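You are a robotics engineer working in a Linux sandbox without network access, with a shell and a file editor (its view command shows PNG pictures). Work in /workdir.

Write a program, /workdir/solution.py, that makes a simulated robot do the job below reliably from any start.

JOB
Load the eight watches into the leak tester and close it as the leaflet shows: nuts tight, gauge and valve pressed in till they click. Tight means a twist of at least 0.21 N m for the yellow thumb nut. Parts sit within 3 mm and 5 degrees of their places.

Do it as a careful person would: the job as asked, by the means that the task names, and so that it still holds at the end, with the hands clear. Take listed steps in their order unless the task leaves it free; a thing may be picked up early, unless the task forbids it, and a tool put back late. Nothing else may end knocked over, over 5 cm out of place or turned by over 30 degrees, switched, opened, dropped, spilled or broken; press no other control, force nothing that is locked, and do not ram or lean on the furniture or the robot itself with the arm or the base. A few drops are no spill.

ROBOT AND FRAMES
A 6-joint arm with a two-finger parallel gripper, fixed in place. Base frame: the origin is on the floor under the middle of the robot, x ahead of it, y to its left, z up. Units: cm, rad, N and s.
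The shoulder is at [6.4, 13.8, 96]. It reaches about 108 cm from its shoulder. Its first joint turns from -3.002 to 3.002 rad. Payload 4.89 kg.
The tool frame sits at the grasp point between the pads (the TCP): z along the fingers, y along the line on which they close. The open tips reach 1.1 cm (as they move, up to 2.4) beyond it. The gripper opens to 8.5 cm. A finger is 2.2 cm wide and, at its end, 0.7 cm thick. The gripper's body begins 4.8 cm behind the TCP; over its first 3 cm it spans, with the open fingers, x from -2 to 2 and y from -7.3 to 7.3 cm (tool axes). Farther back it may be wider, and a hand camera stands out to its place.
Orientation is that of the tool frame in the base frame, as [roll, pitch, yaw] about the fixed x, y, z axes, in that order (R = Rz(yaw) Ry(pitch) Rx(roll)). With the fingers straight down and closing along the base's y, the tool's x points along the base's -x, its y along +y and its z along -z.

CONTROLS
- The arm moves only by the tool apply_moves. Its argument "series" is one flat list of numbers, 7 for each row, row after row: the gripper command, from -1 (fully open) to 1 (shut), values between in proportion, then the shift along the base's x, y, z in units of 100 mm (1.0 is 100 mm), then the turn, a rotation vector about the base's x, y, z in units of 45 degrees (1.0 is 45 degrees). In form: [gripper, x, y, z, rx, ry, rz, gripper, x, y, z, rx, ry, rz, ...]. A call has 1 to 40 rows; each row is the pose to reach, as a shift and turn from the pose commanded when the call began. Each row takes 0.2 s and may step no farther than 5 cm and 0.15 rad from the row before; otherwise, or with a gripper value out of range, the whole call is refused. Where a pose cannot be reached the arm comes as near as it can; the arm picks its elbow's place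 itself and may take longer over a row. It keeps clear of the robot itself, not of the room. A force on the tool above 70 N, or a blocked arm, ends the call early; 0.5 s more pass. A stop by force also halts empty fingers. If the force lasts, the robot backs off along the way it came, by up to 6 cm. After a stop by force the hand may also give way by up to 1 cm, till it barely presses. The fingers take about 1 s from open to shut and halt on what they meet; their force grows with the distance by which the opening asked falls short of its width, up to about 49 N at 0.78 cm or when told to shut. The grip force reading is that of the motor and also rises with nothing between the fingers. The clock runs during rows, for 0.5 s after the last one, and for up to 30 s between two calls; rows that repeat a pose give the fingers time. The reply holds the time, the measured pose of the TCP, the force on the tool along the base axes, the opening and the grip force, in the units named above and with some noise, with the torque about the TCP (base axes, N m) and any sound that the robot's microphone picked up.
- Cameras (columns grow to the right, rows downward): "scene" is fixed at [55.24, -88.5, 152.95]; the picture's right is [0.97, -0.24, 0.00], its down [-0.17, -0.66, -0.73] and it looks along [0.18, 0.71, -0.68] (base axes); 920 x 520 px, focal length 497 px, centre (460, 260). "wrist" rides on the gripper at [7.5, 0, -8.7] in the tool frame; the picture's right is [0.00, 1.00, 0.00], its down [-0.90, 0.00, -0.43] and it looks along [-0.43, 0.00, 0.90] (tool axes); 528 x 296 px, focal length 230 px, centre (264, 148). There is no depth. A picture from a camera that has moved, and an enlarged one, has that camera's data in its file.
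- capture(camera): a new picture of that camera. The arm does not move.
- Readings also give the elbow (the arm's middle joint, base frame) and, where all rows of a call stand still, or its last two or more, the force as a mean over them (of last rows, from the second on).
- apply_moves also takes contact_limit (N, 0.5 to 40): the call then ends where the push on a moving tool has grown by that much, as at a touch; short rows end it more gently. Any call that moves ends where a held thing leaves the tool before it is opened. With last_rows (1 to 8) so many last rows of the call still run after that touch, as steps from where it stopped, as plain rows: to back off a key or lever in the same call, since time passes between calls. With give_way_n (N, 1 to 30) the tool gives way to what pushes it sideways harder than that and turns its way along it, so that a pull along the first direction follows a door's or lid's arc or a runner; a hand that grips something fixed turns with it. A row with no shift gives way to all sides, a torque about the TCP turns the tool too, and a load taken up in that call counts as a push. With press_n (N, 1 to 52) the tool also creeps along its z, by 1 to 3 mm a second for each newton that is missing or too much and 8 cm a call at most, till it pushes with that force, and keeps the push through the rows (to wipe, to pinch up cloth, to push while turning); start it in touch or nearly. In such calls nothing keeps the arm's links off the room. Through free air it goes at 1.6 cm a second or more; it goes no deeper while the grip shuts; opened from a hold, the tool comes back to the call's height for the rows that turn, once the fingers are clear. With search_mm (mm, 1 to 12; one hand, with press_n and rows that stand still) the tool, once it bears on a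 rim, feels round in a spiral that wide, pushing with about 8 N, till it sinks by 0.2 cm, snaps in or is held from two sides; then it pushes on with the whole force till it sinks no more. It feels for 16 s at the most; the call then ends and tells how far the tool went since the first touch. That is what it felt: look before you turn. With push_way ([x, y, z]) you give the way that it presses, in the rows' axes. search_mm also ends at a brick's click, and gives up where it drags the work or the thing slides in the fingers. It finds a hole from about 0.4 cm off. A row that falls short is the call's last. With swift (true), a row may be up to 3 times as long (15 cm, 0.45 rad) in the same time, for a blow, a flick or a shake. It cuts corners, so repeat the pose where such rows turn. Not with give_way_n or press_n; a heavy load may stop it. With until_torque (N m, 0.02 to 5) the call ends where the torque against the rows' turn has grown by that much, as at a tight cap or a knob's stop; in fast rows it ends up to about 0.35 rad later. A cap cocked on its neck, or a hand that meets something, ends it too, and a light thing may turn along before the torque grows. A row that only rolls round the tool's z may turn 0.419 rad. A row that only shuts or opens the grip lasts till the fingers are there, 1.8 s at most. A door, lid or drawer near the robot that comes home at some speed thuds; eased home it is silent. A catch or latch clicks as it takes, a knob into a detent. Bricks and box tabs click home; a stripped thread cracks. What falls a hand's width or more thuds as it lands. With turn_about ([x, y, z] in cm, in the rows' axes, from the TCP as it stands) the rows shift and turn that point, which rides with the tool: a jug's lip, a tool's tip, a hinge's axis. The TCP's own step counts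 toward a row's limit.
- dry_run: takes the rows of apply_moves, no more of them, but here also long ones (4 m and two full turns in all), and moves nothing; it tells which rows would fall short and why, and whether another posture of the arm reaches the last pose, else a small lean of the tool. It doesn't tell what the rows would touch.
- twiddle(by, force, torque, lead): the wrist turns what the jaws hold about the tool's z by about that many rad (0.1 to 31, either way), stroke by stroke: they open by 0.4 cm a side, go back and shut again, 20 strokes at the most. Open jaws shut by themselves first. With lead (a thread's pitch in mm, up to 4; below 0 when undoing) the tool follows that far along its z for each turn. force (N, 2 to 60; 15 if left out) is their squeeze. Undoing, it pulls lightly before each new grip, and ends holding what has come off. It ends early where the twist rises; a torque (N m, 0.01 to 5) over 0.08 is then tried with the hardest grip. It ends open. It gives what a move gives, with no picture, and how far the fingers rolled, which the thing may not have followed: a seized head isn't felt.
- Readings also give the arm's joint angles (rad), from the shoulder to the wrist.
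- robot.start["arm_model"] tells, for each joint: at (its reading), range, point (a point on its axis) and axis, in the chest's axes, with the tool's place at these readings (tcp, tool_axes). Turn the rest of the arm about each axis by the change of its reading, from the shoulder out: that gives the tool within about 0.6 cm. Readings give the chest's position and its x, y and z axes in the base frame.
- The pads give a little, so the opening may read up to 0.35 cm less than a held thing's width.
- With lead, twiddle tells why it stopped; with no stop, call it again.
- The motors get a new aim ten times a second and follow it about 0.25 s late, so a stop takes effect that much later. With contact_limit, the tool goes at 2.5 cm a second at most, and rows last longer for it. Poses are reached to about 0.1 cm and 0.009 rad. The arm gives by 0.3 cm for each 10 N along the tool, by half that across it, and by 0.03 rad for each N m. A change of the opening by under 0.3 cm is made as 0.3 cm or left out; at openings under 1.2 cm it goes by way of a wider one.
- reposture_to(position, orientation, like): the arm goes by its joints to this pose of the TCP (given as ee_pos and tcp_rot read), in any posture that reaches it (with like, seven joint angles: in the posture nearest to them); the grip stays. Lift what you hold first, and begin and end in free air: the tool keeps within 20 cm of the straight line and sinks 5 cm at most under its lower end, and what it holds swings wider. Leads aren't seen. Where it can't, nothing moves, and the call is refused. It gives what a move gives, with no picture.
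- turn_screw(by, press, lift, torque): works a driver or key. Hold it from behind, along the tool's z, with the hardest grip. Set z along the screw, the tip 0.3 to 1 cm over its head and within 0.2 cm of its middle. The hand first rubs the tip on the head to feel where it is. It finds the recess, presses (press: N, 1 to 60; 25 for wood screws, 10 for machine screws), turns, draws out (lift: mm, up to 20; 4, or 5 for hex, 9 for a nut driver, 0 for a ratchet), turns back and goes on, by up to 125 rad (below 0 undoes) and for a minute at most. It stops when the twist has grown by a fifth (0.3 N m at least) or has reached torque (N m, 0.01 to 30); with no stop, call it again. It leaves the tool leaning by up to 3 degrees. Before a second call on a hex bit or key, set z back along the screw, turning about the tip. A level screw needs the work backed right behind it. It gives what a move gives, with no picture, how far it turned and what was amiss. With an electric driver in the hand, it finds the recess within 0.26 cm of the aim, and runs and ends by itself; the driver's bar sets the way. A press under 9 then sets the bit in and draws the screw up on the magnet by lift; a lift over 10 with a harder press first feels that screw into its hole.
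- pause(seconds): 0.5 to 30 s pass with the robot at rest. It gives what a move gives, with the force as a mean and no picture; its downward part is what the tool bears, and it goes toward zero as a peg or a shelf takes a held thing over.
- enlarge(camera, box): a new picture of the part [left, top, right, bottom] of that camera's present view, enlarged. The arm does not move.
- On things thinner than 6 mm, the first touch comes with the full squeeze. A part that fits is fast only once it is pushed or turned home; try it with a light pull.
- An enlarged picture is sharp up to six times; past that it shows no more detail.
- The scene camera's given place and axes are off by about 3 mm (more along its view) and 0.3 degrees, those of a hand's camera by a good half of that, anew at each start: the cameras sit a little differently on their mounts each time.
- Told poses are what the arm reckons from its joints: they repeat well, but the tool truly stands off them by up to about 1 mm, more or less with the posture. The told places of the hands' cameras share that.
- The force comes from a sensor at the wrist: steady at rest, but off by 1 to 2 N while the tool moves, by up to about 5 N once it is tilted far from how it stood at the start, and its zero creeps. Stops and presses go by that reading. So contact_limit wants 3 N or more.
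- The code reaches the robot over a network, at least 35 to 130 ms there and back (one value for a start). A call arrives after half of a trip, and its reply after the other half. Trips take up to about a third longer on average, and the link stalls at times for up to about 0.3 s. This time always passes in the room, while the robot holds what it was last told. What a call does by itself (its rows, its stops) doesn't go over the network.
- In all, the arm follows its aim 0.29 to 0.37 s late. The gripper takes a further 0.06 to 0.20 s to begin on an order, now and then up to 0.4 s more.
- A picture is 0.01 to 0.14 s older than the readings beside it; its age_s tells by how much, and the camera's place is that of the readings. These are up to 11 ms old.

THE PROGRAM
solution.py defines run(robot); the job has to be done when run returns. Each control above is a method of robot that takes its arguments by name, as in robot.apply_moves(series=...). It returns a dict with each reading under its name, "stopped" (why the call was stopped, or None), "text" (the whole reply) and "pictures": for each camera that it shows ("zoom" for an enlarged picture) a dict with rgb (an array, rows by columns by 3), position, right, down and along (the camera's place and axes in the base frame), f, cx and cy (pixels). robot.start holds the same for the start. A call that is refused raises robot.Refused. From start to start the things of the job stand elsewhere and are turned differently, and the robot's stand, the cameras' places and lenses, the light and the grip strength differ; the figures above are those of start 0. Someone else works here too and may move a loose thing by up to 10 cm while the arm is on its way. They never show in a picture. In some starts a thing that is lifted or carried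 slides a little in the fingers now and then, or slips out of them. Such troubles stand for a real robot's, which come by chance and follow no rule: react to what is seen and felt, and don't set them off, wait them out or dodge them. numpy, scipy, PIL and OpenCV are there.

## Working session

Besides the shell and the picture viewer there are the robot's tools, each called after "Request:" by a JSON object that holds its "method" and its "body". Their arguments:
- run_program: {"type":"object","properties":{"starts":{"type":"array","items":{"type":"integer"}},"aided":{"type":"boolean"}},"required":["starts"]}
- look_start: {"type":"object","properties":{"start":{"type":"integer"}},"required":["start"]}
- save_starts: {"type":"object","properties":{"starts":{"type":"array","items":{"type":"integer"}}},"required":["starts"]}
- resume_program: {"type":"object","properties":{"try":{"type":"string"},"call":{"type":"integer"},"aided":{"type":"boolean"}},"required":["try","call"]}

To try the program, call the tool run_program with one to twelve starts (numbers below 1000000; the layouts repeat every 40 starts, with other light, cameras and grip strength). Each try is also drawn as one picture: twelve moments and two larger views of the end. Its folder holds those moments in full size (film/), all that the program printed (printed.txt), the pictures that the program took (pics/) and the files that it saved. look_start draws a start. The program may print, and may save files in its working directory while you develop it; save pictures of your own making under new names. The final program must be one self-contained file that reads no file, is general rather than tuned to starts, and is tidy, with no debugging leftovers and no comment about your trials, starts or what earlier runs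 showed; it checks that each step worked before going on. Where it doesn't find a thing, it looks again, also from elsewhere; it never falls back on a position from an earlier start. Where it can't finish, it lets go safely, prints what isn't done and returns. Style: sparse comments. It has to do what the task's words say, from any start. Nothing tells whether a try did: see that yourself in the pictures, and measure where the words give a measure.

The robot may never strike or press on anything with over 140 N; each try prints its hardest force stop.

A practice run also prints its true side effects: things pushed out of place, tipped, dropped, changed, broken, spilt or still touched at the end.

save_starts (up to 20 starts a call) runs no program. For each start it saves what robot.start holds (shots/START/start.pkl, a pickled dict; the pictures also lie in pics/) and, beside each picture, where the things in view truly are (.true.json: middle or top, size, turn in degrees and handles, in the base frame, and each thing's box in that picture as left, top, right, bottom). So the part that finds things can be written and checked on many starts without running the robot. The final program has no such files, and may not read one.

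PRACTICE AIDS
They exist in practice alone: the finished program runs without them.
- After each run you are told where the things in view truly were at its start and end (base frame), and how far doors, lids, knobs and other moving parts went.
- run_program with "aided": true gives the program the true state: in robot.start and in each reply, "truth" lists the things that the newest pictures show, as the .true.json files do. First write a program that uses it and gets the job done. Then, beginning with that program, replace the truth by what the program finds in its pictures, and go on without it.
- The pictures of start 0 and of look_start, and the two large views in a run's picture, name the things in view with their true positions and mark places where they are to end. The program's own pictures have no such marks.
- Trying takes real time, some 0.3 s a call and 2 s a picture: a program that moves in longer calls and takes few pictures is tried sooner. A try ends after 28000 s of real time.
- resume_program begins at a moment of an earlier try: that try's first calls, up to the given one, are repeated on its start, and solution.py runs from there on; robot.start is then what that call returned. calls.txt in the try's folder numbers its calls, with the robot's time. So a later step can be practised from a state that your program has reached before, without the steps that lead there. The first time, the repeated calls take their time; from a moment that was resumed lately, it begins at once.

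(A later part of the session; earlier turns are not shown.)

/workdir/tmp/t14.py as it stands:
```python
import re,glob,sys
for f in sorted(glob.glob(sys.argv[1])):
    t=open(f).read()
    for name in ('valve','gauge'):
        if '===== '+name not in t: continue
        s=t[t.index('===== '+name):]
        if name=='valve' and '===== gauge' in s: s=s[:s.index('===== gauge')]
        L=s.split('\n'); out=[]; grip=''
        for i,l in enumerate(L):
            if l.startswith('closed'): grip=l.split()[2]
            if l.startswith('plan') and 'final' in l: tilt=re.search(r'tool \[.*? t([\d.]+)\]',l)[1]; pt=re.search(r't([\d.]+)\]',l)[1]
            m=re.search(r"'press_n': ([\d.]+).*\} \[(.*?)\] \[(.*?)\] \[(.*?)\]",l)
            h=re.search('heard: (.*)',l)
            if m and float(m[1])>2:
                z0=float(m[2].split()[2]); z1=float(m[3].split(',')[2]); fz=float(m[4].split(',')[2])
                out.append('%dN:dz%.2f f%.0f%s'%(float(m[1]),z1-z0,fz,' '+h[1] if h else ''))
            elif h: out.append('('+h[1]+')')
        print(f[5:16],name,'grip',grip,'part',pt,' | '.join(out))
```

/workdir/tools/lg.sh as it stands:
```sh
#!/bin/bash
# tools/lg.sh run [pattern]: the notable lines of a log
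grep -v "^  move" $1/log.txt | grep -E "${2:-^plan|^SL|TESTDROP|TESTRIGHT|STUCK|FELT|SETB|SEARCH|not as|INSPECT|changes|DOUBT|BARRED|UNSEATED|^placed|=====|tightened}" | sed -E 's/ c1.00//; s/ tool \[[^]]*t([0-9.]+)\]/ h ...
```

```bash
cd /workdir && python3 tmp/t14.py 'runs/028_start*/log.txt' | sort -k2,2 -s; grep -h PUSHED runs/028_start*/log.txt | cut -c1-160; for r in runs/028_start*; do echo $r; tools/lg.sh $r "^SL|STUCK|FELT|SETB|INSPECT|DOUBT|BARRED" | cut -c1-130; done; sed -n '/===== gauge/,$p' runs/028_start48/log.txt | tail -22 | cut -c1-170
```

```text
028_start48 gauge grip 44.8 part 91.2 4N:dz0.00 f3 | 42N:dz-0.12 f41 snap | (snap gauge[80.93 -13.49 85.12 y-15.0 t0.3] s0.95 c1.00 n120 [-0.02 -0.00 0.04 y0.0 t0.3])
028_start56 gauge grip 36.5 part 47.3 4N:dz0.00 f3 | 42N:dz-0.13 f42 snap | (snap gauge[76.05 -3.48 85.13 y-15.0 t0.3] s0.91 c1.00 n121 [0.06 -0.02 0.04 y0.0 t0.3])
028_start81 gauge grip 40.5 part 0.1 4N:dz-0.01 f3 | 42N:dz-0.17 f42 snap | (snap gauge[86.03 -13.57 85.06 y15.0 t0.3] s0.94 c1.00 n121 [0.05 -0.03 0.01 y0.0 t0.3])
028_start82 gauge grip 38.2 part 47.1 4N:dz0.00 f4 | 42N:dz-0.15 f43 snap | (snap gauge[71.00 6.51 85.13 y0.1 t0.3] s0.96 c1.00 n120 [0.00 -0.04 0.03 y0.0 t0.3])
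028_start83 gauge grip 39.7 part 0.0 4N:dz-0.01 f4 | 42N:dz-0.15 f44 snap | (snap gauge[71.00 -18.52 85.06 y-60.1 t0.2] s0.99 c1.00 n121 [0.04 0.00 0.03 y0.0 t0.2])
028_start85 gauge grip 36.8 part 46.9 4N:dz-0.01 f3 | 42N:dz-0.14 f42 snap | (snap gauge[81.04 -13.54 85.13 y165.0 t0.3] s0.98 c1.00 n121 [-0.04 0.03 0.03 y0.0 t0.3])
028_start48 valve grip 45.7 part 81.7 4N:dz0.00 f5 | 42N:dz-0.47 f42 snap | (snap valve[71.16 -22.00 75.96 y60.0 t0.4] s0.97 c1.00 n74 [0.00 -0.00 -0.01 y0.0 t0.4])
028_start56 valve grip 36.5 part 82.5 4N:dz-0.01 f3 | 42N:dz-0.56 f44 snap | (snap valve[66.25 -11.96 75.92 y-15.0 t0.4] s0.99 c1.00 n74 [0.04 0.00 -0.07 y0.0 t0.4])
028_start81 valve grip 40.6 part 82.2 4N:dz-0.01 f3 | 42N:dz-0.53 f41 snap | (snap valve[76.21 -22.05 75.86 y-120.0 t0.4] s0.97 c1.00 n74 [-0.03 0.03 -0.10 y0.0 t0.4])
028_start82 valve grip 40.1 part 82.9 4N:dz-0.01 f4 | 42N:dz-0.51 f41 snap | (snap valve[61.25 -1.98 75.94 y-14.9 t0.3] s0.91 c1.00 n76 [0.04 -0.01 -0.07 y0.0 t0.3])
028_start83 valve grip 39.1 part 81.3 4N:dz-0.02 f3 | 42N:dz-0.55 f42 snap | (snap valve[61.19 -26.99 75.81 y-30.1 t0.7] s1.00 c1.00 n74 [0.03 -0.00 -0.12 y-0.0 t0.7])
028_start85 valve grip 38.4 part 82.8 4N:dz-0.01 f4 | 42N:dz-0.54 f43 snap | (snap valve[71.21 -22.06 75.95 y-15.0 t0.3] s0.97 c1.00 n74 [0.01 -0.05 -0.04 y-0.0 t0.3])
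PUSHED 42.0 heard: snap valve[71.16 -22.00 75.96 y60.0 t0.4] s0.97 c1.00 n74 [0.00 -0.00 -0.01 y0.0 t0.4]
PUSHED 42.0 heard: snap gauge[80.93 -13.49 85.12 y-15.0 t0.3] s0.95 c1.00 n120 [-0.02 -0.00 0.04 y0.0 t0.3]
PUSHED 42.0 heard: snap valve[66.25 -11.96 75.92 y-15.0 t0.4] s0.99 c1.00 n74 [0.04 0.00 -0.07 y0.0 t0.4]
PUSHED 42.0 heard: snap gauge[76.05 -3.48 85.13 y-15.0 t0.3] s0.91 c1.00 n121 [0.06 -0.02 0.04 y0.0 t0.3]
PUSHED 42.0 heard: snap valve[76.21 -22.05 75.86 y-120.0 t0.4] s0.97 c1.00 n74 [-0.03 0.03 -0.10 y0.0 t0.4]
PUSHED 42.0 heard: snap gauge[86.03 -13.57 85.06 y15.0 t0.3] s0.94 c1.00 n121 [0.05 -0.03 0.01 y0.0 t0.3]
PUSHED 42.0 heard: snap valve[61.25 -1.98 75.94 y-14.9 t0.3] s0.91 c1.00 n76 [0.04 -0.01 -0.07 y0.0 t0.3]
PUSHED 42.0 heard: snap gauge[71.00 6.51 85.13 y0.1 t0.3] s0.96 c1.00 n120 [0.00 -0.04 0.03 y0.0 t0.3]
PUSHED 42.0 heard: snap valve[61.19 -26.99 75.81 y-30.1 t0.7] s1.00 c1.00 n74 [0.03 -0.00 -0.12 y-0.0 t0.7]
PUSHED 42.0 heard: snap gauge[71.00 -18.52 85.06 y-60.1 t0.2] s0.99 c1.00 n121 [0.04 0.00 0.03 y0.0 t0.2]
PUSHED 42.0 heard: snap valve[71.21 -22.06 75.95 y-15.0 t0.3] s0.97 c1.00 n74 [0.01 -0.05 -0.04 y-0.0 t0.3]
PUSHED 42.0 heard: snap gauge[81.04 -13.54 85.13 y165.0 t0.3] s0.98 c1.00 n121 [-0.04 0.03 0.03 y0.0 t0.3]
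runs/028_start48
runs/028_start56
runs/028_start81
INSPECT [ 71.4 -32.   76.1] 1 valve[72.30 -33.85 74.60 y12.9 t82.2] s0.82 n330 TRUTH []
runs/028_start82
runs/028_start83
DOUBT spacer[56.55 -16.23 73.93 y-0.0 t0.0] s0.83 n86
runs/028_start85
INSPECT [ 81.  -13.5  77.2] 2 ring[82.16 -14.10 77.51 y1.7 t24.3] s0.16 c0.00 n400 TRUTH []
INSPECT [88.6  5.  74.6] 3 ring[80.23 4.41 82.45 y-8.9 t39.3] s0.14 c0.00 n389 TRUTH []
INSPECT [86.1 30.2 76.3] 1 ring[87.07 31.70 75.36 y-0.0 t0.1] s0.89 n572 TRUTH []
DOUBT disc[73.07 7.86 74.01 y-2.5 t0.1] s0.94 n200
SLIPPED watch [63.59 -44.15 78.99 y65.3 t0.3] 566.3 3.48 0.0 
closed 4.36 44.8
gripped gauge[63.63 -33.60 76.24 y-90.1 t91.2] s0.87 c1.00 n53 free [-0.00 -0.00 0.00 y-0.0 t0.0] in tool [-0.09 0.03 0.04 y0.3 t0.4]
  move 35 {} [ 77.32 -15.88  90.83] [77.36, -15.85, 90.84] [-0.9, -1.2, -1.2] 4.36 None 
  move 5 {} [ 79.88 -13.24  90.83] [79.9, -13.2, 90.86] [-1.2, -1.2, -1.0] 4.36 None 
in hand gauge[80.82 -13.41 87.37 y-14.9 t0.8] s0.88 c1.00 n52 same 0.87 of 0.87 change [-0.16 0.01 0.07 y-0.0 t0.7] 
  move 3 {'contact_limit': 6.0} [ 79.88 -13.24  90.03] [79.92, -13.22, 90.03] [-1.2, -1.3, -0.8] 4.36 None 
  move 5 {'contact_limit': 6.0} [ 79.88 -13.24  88.03] [79.86, -13.28, 88.77] [-0.4, -0.6, 0.3] 4.36 stopped in row 5: the force on the tool changed by as much as was ask
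lowered [0.00 -0.04 0.14 y0.3 t0.2] [-0.4, -0.6, 0.3]
  move 16 {'press_n': 4.0, 'push_way': [0.0, 0.0, -1.0]} [ 79.88 -13.24  88.77] [79.84, -13.27, 88.77] [-0.1, -0.8, 2.6] 4.36 None 
  move 6 {'press_n': 2.0, 'push_way': [0.0, 0.0, -1.0]} [ 79.84 -13.27  88.77] [79.83, -13.27, 88.77] [-0.3, -0.7, 2.7] 4.36 None 
  move 3 {} [ 79.83 -13.27  88.77] [79.86, -13.26, 88.7] [-0.8, -0.8, 0.0] 5.12 None 
  move 4 {} [ 79.83 -13.27  92.22] [79.87, -13.28, 92.17] [-0.9, -1.0, -0.4] 5.12 None 
placed gauge[80.88 -13.53 85.21 y-15.0 t0.2] s0.92 c1.00 n124 [-0.06 -0.05 0.13 y-0.0 t0.2]
  move 3 {} [ 79.84 -13.27  92.21] [79.86, -13.28, 92.16] [-0.7, -1.2, -0.6] 0.0 None 
  move 13 {} [ 80.95 -13.5   93.52] [80.98, -13.46, 93.52] [0.0, 0.0, 0.4] 0.0 None 
  move 7 {'contact_limit': 10.0} [ 80.95 -13.5   90.72] [81.0, -13.48, 91.19] [0.1, -0.1, 1.7] 0.0 stopped in row 7: the force on the tool changed by as much as was aske 
  move 16 {'press_n': 42.0, 'push_way': [0.0, 0.0, -1.0]} [ 80.95 -13.49  91.19] [81.02, -13.46, 91.07] [-5.4, 4.1, 40.6] 0.0 None heard: snap
  move 6 {'press_n': 2.0, 'push_way': [0.0, 0.0, -1.0]} [ 81.02 -13.46  91.07] [80.95, -13.53, 91.08] [0.0, 0.8, 1.0] 0.0 None 
  move 2 {} [ 80.95 -13.5   93.52] [81.0, -13.43, 93.47] [-0.2, 0.1, 0.3] 0.0 None 
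  move 3 {} [ 80.96 -13.48  93.51] [81.0, -13.44, 93.47] [-0.5, 0.3, 0.5] 4.96 None 
PUSHED 42.0 heard: snap gauge[80.93 -13.49 85.12 y-15.0 t0.3] s0.95 c1.00 n120 [-0.02 -0.00 0.04 y0.0 t0.3]
  move 11 {} [ 81.28 -17.49 105.94] [81.3, -17.48, 105.91] [-0.6, -0.3, 1.1] 4.96 None 
```

```bash
cd /workdir && ls && wc -l src/*.py && ls runs | tail -8
```

```text
build.py
pics
runs
shots
solution.py
src
start0
tmp
tools
    94 src/0_head.py
   344 src/1_shapes.py
   424 src/2_vision.py
   143 src/3_arm.py
   235 src/4_bench.py
   261 src/5_plan.py
   219 src/6_hand.py
   147 src/7_scout.py
   401 src/8_job.py
    97 src/9_debug.py
  2365 total
026_start81
027_start50
028_start48
028_start56
028_start81
028_start82
028_start83
028_start85
```

```bash
cd /workdir && cat build.py && cat src/0_head.py src/1_shapes.py
```

```text
import sys,glob,re,os
final='final' in sys.argv
extra=[a for a in sys.argv[1:] if a.endswith('.py')]
parts=[open(f).read().strip('\n') for f in sorted(glob.glob('/workdir/src/[0-8]*.py'))]
if not final: parts.append(open('/workdir/src/9_debug.py').read().strip('\n'))
res=[a for a in sys.argv[1:] if a.endswith('.pkl')]
if not final: parts.append('RESUME = %r' % (os.path.abspath(res[0]) if res else None))
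if 'fast' in sys.argv: parts.append('FAST = True')
parts+=[open(f).read() for f in extra]
text='\n\n\n'.join(parts)+'\n'
if final: text=''.join(l for l in text.splitlines(True) if '#DBG' not in l)
open('/workdir/tmp/lib.py' if 'lib' in sys.argv else '/workdir/solution.py','w').write(text)
compile(text,'solution.py','exec')
"""Loads eight watches into the leak tester and closes it. Units: cm, rad, N."""
from collections import Counter
from contextlib import suppress
from functools import lru_cache
from itertools import chain, islice, product

import cv2
import numpy as np
from scipy.spatial import cKDTree
from scipy.spatial.transform import Rotation

PI = np.pi
UP = np.array([0.0, 0.0, 1.0])
HALF_TURN = np.diag([-1.0, -1.0, 1.0, 1.0])
BENCH = 74.0


class Trouble(Exception):
    """A step that cannot be finished."""


class Setback(Trouble):
    """A mishap after which a step may be tried again."""


class Slipped(Trouble):
    """The held part has left the fingers."""


def unit(v):
    v = np.asarray(v, float)
    return v / (np.linalg.norm(v, axis=-1, keepdims=True) + 1e-12)


def wrap(angle, period=2 * PI):
    return (angle + period / 2) % period - period / 2


def heading(angle):
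    return np.stack([np.cos(angle), np.sin(angle), 0 * angle], -1)


def bearing(v):
    return np.arctan2(v[1], v[0])


def turned(rotvec):
    return Rotation.from_rotvec(rotvec).as_matrix()


def rotvec(R):
    return Rotation.from_matrix(R).as_rotvec()


def frame(p=(0, 0, 0), R=None, yaw=0.0):
    T = np.eye(4)
    T[:3, :3] = turned(UP * yaw) if R is None else R
    T[:3, 3] = p
    return T


def inverse(T):
    return frame(-T[:3, :3].T @ T[:3, 3], T[:3, :3].T)


def carry(T, points):
    return np.asarray(points, float) @ T[:3, :3].T + T[:3, 3]


def shifted(T, step):
    return frame(T[:3, 3] + step, T[:3, :3])


def about(pivot, turn):
    """The motion that turns things about a point."""
    R = turned(turn)
    return frame(pivot - R @ pivot, R)


def yaw_of(T):
    return bearing(T[:3, 0])


def tilt_of(T):
    return np.arccos(np.clip(T[2, 2], -1, 1))


def apart(A, B):
    return np.linalg.norm(A[:2, 3] - B[:2, 3])


def pointing(yaw, lean=0.0):
    """Fingers down and leaning toward yaw, with the camera behind them."""
    return turned(UP * yaw) @ turned([0, -lean, 0]) @ np.diag([-1.0, 1.0, -1.0])
QUADRANTS = ((1, 1), (-1, 1), (-1, -1), (1, -1))


class Shape:
    """A part's edges, round sides, solid cores and colours, with z up from its foot."""

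    def __init__(self, radius, height, period=None):
        self.radius, self.height, self.period = radius, height, period
        self.edges = np.zeros((0, 4, 3))
        self.rods, self.cores, self.paint, self.pieces = [], [], [], []
        self.cloud, self.hull, self.skin = np.zeros((0, 3)), np.zeros((0, 3)), None

    def add(self, P, T, face, other):
        rows = np.stack(np.broadcast_arrays(P, unit(T), unit(face), unit(other)), 1)
        self.edges = np.concatenate([self.edges, rows])

    def outline(self, P, T, kind):
        """Adds a counter-clockwise, level curve; kind tells which faces meet in it."""
        out = np.cross(T, UP)
        faces = {"top": (UP, out), "hole": (UP, -out), "mark": (UP, UP), "bottom": (-UP, out),
                 "foot": (out, out), "inner": (-out, -out), "under": (-UP, -out), "clear": (UP, -UP)}[kind]
        self.add(P, T, *faces)

    def circle(self, r, z, kind, at=(0, 0), n=32):
        a = (np.arange(n) + 0.5) * 2 * PI / n
        self.outline(heading(a) * r + [at[0], at[1], z], heading(a + PI / 2), kind)

    def line(self, a, b, kind, n, yaw=0.0):
        a, b = carry(frame(yaw=yaw), [a, b])
        self.outline(a + np.outer((np.arange(n) + 0.5) / n, b - a), np.tile(b - a, (n, 1)), kind)

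    def box(self, hx, hy, z, kind, n, x=0.0, corner=0.0, rounded=False, yaw=0.0):
        for k, (sx, sy) in enumerate(QUADRANTS):
            mid = np.array([x + sx * (hx - corner), sy * (hy - corner), z])
            out = heading(k * PI / 2)
            span = 2 * ((hy, hx)[k % 2] - corner) * heading((k + 1) * PI / 2)
            self.line(mid + corner * out - span, mid + corner * out, kind, n, yaw)
            if rounded:
                a = (k + np.array([0.2, 0.5, 0.8])) * PI / 2
                self.outline(mid + corner * heading(a), heading(a + PI / 2), kind)

    def rod(self, r, z0, z1, at=(0, 0), n=6, solid=True):
        self.cores.append((at[0], at[1], r, z0, z1))
        if solid:
            self.solid(heading(np.linspace(0, 2 * PI, int(11 * r) + 5))[:, :2] * r + at[:2], z0, z1)
        if n:
            self.rods.append((np.array([at[0], at[1], 0.0]), r, z0 + (z1 - z0) * np.linspace(0.1, 0.9, n)))

    def solid(self, rim, z0, z1, hollow=False):
        """A convex prism for the hand to keep clear of."""
        layers = [np.column_stack([rim, np.full(len(rim), z)]) for z in np.linspace(z0, z1, int((z1 - z0) / 0.7) + 2)]
        middle = layers[-1].mean(0)
        self.pieces.append(np.vstack([layers[0], layers[-1]]))
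        self.hull = np.vstack([self.hull, self.pieces[-1][::3]])
        if not hollow:
            shares = np.arange(0.0, 1.0, 0.8 / np.linalg.norm(layers[-1] - middle, axis=1).max())
            layers += [middle + k * (layers[-1] - middle)[::max(1, int(0.9 / (k + 0.05)))] for k in shares]
        self.cloud = np.vstack([self.cloud] + layers)

    def slab(self, hx, hy, z0, z1, at=(0, 0)):
        corners = np.array([(hx, hy), (-hx, hy), (-hx, -hy), (hx, -hy), (hx, hy)]) + at
        sides = [np.linspace(a, b, int(np.linalg.norm(b - a) / 0.6) + 2)[1:] for a, b in zip(corners, corners[1:])]
        self.solid(np.vstack(sides), z0, z1)

    def colour(self, name, r, z, n=12, start=0.0, face=1):
        """Coloured spots on a face that looks up (1), outward (0) or down (-1)."""
        out = heading(start + np.arange(n) * 2 * PI / n)
        self.paint.append((name, out * r + UP * z, out * (face == 0) + UP * face))

    def middle(self, T):
        return carry(T, UP * self.height / 2)

    def facing(self, eye):
        """Points and tangents of the edges that face an eye in the part's frame."""
        P, T, face, other = self.edges.transpose(1, 0, 2)
        sight = unit(eye - P)
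        seen = np.maximum((sight * face).sum(1), (sight * other).sum(1)) > 0.12
        points, tangents = [P[seen]], [T[seen]]
        for centre, r, heights in self.rods:
            away = np.linalg.norm((eye - centre)[:2])
            if away > max(1.5 * r, 0.2 * abs(eye[2] - heights[0])):
                for side in (1, -1):
                    rim = centre + r * heading(bearing(eye - centre) + side * np.arccos(r / away))
                    points.append(rim + np.outer(heights, UP))
                    tangents.append(np.tile(UP, (len(heights), 1)))
        return np.concatenate(points), np.concatenate(tangents)

    def silhouette(self, eye, n=48):
        """Points and tangents around a rounded, convex body."""
        sight = unit(eye - UP * self.height / 2)
        across = unit(np.cross(sight, [0.61, 0.78, 0.1]))
        rays = self.skin - eye
        flat = rays @ np.column_stack([across, np.cross(sight, across)]) / (rays @ sight)[:, None] * 1e3
        order = cv2.convexHull(flat.astype(np.float32), returnPoints=False)[:, 0]
        order = np.append(order, order[0])
        length = np.append(0, np.cumsum(np.linalg.norm(np.diff(flat[order], axis=0), axis=1)))
        P = np.column_stack([np.interp(np.arange(3 * n) * length[-1] / (3 * n), length, c) for c in self.skin[order].T])
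        return P[1::3], unit(P[2::3] - P[::3])

    def hides(self, points, eye, grow):
        """Which points (in the part's frame) lie behind its cores."""
        if not self.cores:
            return np.zeros(len(points), bool)
        x, y, r, z0, z1 = np.array(self.cores).T
        d = eye - points
        ox, oy, oz = points[:, :1] - x, points[:, 1:2] - y, points[:, 2:]
        a = d[:, :1] ** 2 + d[:, 1:2] ** 2 + 1e-9
        b = ox * d[:, :1] + oy * d[:, 1:2]
        root = np.sqrt(np.maximum(b * b - a * (ox * ox + oy * oy - (r + grow) ** 2), 0))
        ta, tb = (z0 - grow - oz) / (d[:, 2:] + 1e-9), (z1 + grow - oz) / (d[:, 2:] + 1e-9)
        enter = np.maximum(np.maximum((-b - root) / a, np.minimum(ta, tb)), 0)
        leave = np.minimum(np.minimum((root - b) / a, np.maximum(ta, tb)), 1)
        return (leave > enter + 1e-6).any(1)


STUDS = heading(np.arange(3) * 2 * PI / 3) * 9.2
PORT = np.array([-9.8, -8.5, 3.0])
PLATE_TOP, BOSS_TOP, POST_TOP, STUD_TOP = 1.6, 2.8, 8.3, 11.3
POCKET, DISC_PLATE = 3.9, 0.4


def base_shape():
    s = Shape(16.0, STUD_TOP, 2 * PI)
    s.box(11.66, 10.9, 1.56, "top", 20, corner=0.5)
    s.slab(11.7, 11.0, 0, PLATE_TOP)
    for y in (-12.0, 12.0):
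        s.slab(1.2, 1.1, 0, 0.6, (0, y))
    s.circle(6.51, BOSS_TOP, "top", n=64)
    s.circle(6.69, PLATE_TOP, "foot", n=64)
    s.rod(6.5, PLATE_TOP, BOSS_TOP, n=0)
    for stud in STUDS:
        s.rod(0.395, PLATE_TOP, 10.0, stud, n=10)
        s.rod(0.38, 10.0, STUD_TOP - 0.1, stud, n=0)
        s.circle(0.31, STUD_TOP, "mark", stud, n=8)
    s.circle(1.1, PORT[2], "top", PORT, n=20)
    s.circle(0.49, PORT[2], "hole", PORT, n=12)
    s.circle(1.1, PLATE_TOP, "foot", PORT, n=20)
    s.rod(1.1, PLATE_TOP, PORT[2], PORT, n=2)
    s.box(0.3, 0.3, POST_TOP, "mark", 2)
    s.box(0.49, 0.49, BOSS_TOP, "foot", 2)
    s.rod(0.49, BOSS_TOP, 8.0, n=0)
    return s


def tube_shape(outer, inner, height, colour, n):
    s = Shape(outer, height)
    s.circle(outer, height, "top", n=n)
    s.circle(inner, height, "hole", n=n)
    if colour:
        s.circle(outer, 0, "bottom", n=n)
        s.colour(colour, (outer + inner) / 2, height, n=n // 2)
    return s


def ring_shape():
    s = tube_shape(7.75, 6.81, 0.5, "red", 72)
    s.circle(6.81, 0, "inner", n=72)
    for a in np.arange(48) * PI / 24:
        s.rod(0.45, 0, 0.5, heading(a) * 7.28, n=0)
    return s


def barrel_shape():
    s = tube_shape(7.45, 6.84, 7.0, None, 90)
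    s.circle(7.45, 0, "clear", n=40)
    s.circle(6.84, 0, "clear", n=40)
    s.rod(7.45, 0, 7.0, n=8, solid=False)
    s.solid(heading(np.arange(80) * PI / 40)[:, :2] * 7.3, 0, 7.0, hollow=True)
    s.cores, s.pieces = [], []
    return s


def spacer_shape():
    s = tube_shape(1.2, 0.77, 1.2, "orange", 32)
    s.circle(0.77, 0, "under")
    s.rod(1.2, 0, 1.2, n=6)
    s.colour("orange", 1.2, 0.6, face=0)
    return s


def disc_shape():
    s = Shape(6.4, 1.6, PI / 2)
    s.circle(6.4, 0.38, "top", n=64)
    s.circle(1.2, 1.58, "top", n=20)
    s.box(0.55, 0.55, 1.58, "hole", 4)
    s.rod(6.4, 0, 0.38, n=0)
    s.rod(1.2, 0.38, 1.58, n=2)
    for k in range(4):
        s.box(1.45, 1.75, 0.38, "mark", 6, x=POCKET, corner=0.5, yaw=k * PI / 2)
        brackets = [(POCKET + sx * x, sy * y, 0.8) for sx, sy in QUADRANTS for x, y in ((1.8, 1.5), (1.8, 2.1), (1.2, 2.1))]
        s.cloud = np.vstack([s.cloud, carry(frame(yaw=k * PI / 2), brackets)])
    for r in (4.4, 5.6):
        s.colour("cream", r, 0.38, n=4, start=PI / 4)
    return s


def watch_shape():
    s = Shape(2.3, 1.1, PI)
    s.box(1.39, 1.69, 1.06, "mark", 10, corner=0.53, rounded=True)
    arc = np.linspace(0, PI / 2, 6)
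    s.skin = np.vstack([heading(arc + k * PI / 2) * (0.39 + 0.31 * np.sin(a)) + [0.94 * sx, 1.24 * sy, z]
                        for a in arc for z in (0.31 - 0.31 * np.cos(a), 0.81 + 0.31 * np.cos(a))
                        for k, (sx, sy) in enumerate(QUADRANTS)])
    for at in ((0.8, 1.1), (-0.8, 1.1), (0.8, -1.1), (-0.8, -1.1), (0.8, 0), (-0.8, 0), (0, 1.1), (0, -1.1)):
        s.rod(0.78, 0, 1.0, at, n=0, solid=False)
    s.slab(1.6, 1.9, 0, 1.1)
    s.colour("grey", 0.9, 1.06, n=6)
    s.colour("dark", 0.9, 1.06)
    s.colour("pale", 0.9, 0.0, face=-1)
    return s


def lid_shape():
    s = Shape(10.7, 3.5, 2 * PI / 3)
    a = (np.arange(72) + 0.5) * PI / 36
    a = a[abs(wrap(a, 2 * PI / 3)) > 0.2]
    s.outline(heading(a) * 7.45 + UP * 1.27, heading(a + PI / 2), "top")
    s.circle(1.5, 3.48, "top", n=24)
    s.circle(0.49, 3.48, "hole", n=12)
    s.rod(7.45, 0.5, 1.27, n=0)
    s.rod(6.7, 0, 0.5, n=0)
    s.rod(1.5, 1.27, 3.48, n=4)
    for stud in STUDS:
        corners = [(7.6, -1.29, 1.26), (10.59, -1.29, 1.26), (10.59, 1.29, 1.26), (7.6, 1.29, 1.26)]
        for k in range(3):
            s.line(corners[k], corners[k + 1], "top", 7, yaw=bearing(stud))
        s.circle(0.49, 1.26, "hole", stud, n=14)
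        s.rod(1.29, 0.5, 1.26, stud, n=0)
    s.colour("blue", 5.0, 1.27)
    s.colour("blue", 8.1, 1.27, n=3)
    return s


def nut_shape():
    s = Shape(1.52, 1.88, 2 * PI / 7)
    a = np.arange(70) * 2 * PI / 70
    P = heading(a) * (1.356 + 0.16 * np.cos(7 * a))[:, None]
    T = np.roll(P, -1, 0) - np.roll(P, 1, 0)
    s.outline(P + UP * 1.87, T, "top")
    s.outline(P[::2] + UP * 0.55, T[::2], "bottom")
    s.circle(0.43, 1.87, "hole", n=20)
    s.circle(0.43, 0, "under", n=14)
    s.circle(0.8, 0, "bottom", n=20)
    s.circle(0.8, 0.55, "foot", n=20)
    s.rod(0.8, 0, 0.55, n=3, solid=False)
    s.rod(1.25, 0.55, 1.87, n=0, solid=False)
    s.solid(heading(np.arange(20) * PI / 10)[:, :2] * 1.5, 0, 1.88)
    s.colour("gold", 0.85, 1.87)
    s.colour("gold", 1.05, 0.55, face=-1)
    s.colour("gold", 1.25, 1.2, face=0)
    return s


def valve_shape():
    s = Shape(1.0, 3.8)
    s.rod(0.45, 0.1, 1.0, n=6)
    s.rod(0.8, 1.0, 2.6, n=10)
    s.rod(1.0, 2.6, 3.6, n=8)
    s.circle(0.42, 0.05, "bottom", n=14)
    s.circle(0.8, 1.0, "bottom", n=24)
    s.circle(1.0, 2.6, "bottom", n=28)
    s.circle(1.0, 3.6, "top", n=28)
    s.circle(0.8, 3.8, "mark", n=20)
    s.colour("red", 1.02, 3.1, face=0)
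    s.colour("red", 0.4, 3.82, n=4)
    return s


def gauge_shape():
    s = Shape(2.2, 3.65)
    s.rod(0.45, 0.1, 1.0, n=6)
    s.rod(0.8, 1.0, 2.0, n=0)
    s.rod(2.19, 2.0, 3.55, n=6)
    s.circle(0.42, 0.05, "bottom", n=12)
    s.circle(2.19, 2.02, "bottom", n=40)
    s.circle(2.19, 3.55, "top", n=40)
    s.circle(1.95, 3.63, "mark", n=48)
    s.circle(0.19, 3.64, "mark", n=8)
    s.colour("grey", 1.1, 3.63)
    s.colour("brass", 0.47, 0.55, n=8, face=0)
    s.colour("brass", 0.62, 1.0, n=6, face=-1)
    return s


def block_shape():
    s = Shape(5.4, 1.8, 2 * PI)
    s.box(1.97, 4.97, 1.78, "top", 14)
    for y in (-3.2, 2.7):
        s.circle(0.54, 1.78, "hole", (0, y), n=14)
    for y in (-3.0, -1.0, 1.0, 3.0):
        s.rod(1.95, 0, 1.78, (0, y), n=0, solid=False)
    s.slab(2.0, 5.0, 0, 1.8)
    return s


def stand_shape():
    s = Shape(7.7, 1.3)
    s.rod(7.7, 0, 1.25, n=0)
    return s


SHAPES = {"base": base_shape(), "ring": ring_shape(), "disc": disc_shape(), "watch": watch_shape(),
          "spacer": spacer_shape(), "barrel": barrel_shape(), "lid": lid_shape(), "nut": nut_shape(),
          "valve": valve_shape(), "gauge": gauge_shape(), "block": block_shape(), "stand": stand_shape()}
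LARGE, SMALL = ("ring", "disc", "lid", "block", "barrel"), ("nut", "spacer", "valve", "gauge", "watch")
# The height at which a small part is widest.
WAISTS = {"nut": 1.2, "spacer": 0.6, "valve": 3.1, "gauge": 2.8, "watch": 0.55}


def overturned(kind, T, height=None):
    return T @ about(UP * (height or SHAPES[kind].height / 2), [PI, 0, 0])


def displacement(kind, A, B):
    """The farthest that a point of a part moves between two poses; a round part may spin freely."""
    shape = SHAPES[kind]
    if shape.period is None:
        ends = [np.zeros(3), UP * shape.height]
        return max(np.linalg.norm(carry(A, ends) - carry(B, ends), axis=1).max(), shape.radius * np.linalg.norm((A - B)[:3, 2]))
    return np.linalg.norm(carry(A, shape.hull) - carry(B, shape.hull), axis=1).max()


def tip_reach(width):
    """How far the fingertips stand beyond the TCP."""
    return np.sqrt(32.5 - (width / 2 - 0.6) ** 2) - 3.27


@lru_cache(maxsize=None)
def hand_boxes(width):
    """The hand as boxes (low corner, high corner) in the tool frame."""
    w, tip = width / 2, tip_reach(width)
    wide = 6.3 + 0.12 * width
    finger = [((-1.1, w, tip - 3.8), (1.1, w + 0.72, tip)),
              ((-0.8, w + 0.7, tip - 3.8), (0.8, w + 1.4, tip - 0.55)),
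              ((-1.45, max(w - 0.5, 0), tip - 6.3), (1.45, w + 3.0, tip - 3.8)),
              ((-1.9, 0.5, -9.8), (1.9, wide, tip - 6.3))]
    other = [((lo[0], -hi[1], lo[2]), (hi[0], -lo[1], hi[2])) for lo, hi in finger]
    body = [((-2.0, -2.0, -9.8), (2.0, 2.0, -4.8)), ((-3.8, -3.8, -20.0), (3.8, 3.8, -9.8)),
            ((5.7, -1.4, -12.0), (9.4, 1.4, -8.2)), ((-5.8, -5.8, -30.0), (5.8, 5.8, -19.0))]
    return np.array(finger + other + body)


def box_corners(box):
    return np.array([(x, y, z) for x in box[:, 0] for y in box[:, 1] for z in box[:, 2]])
```

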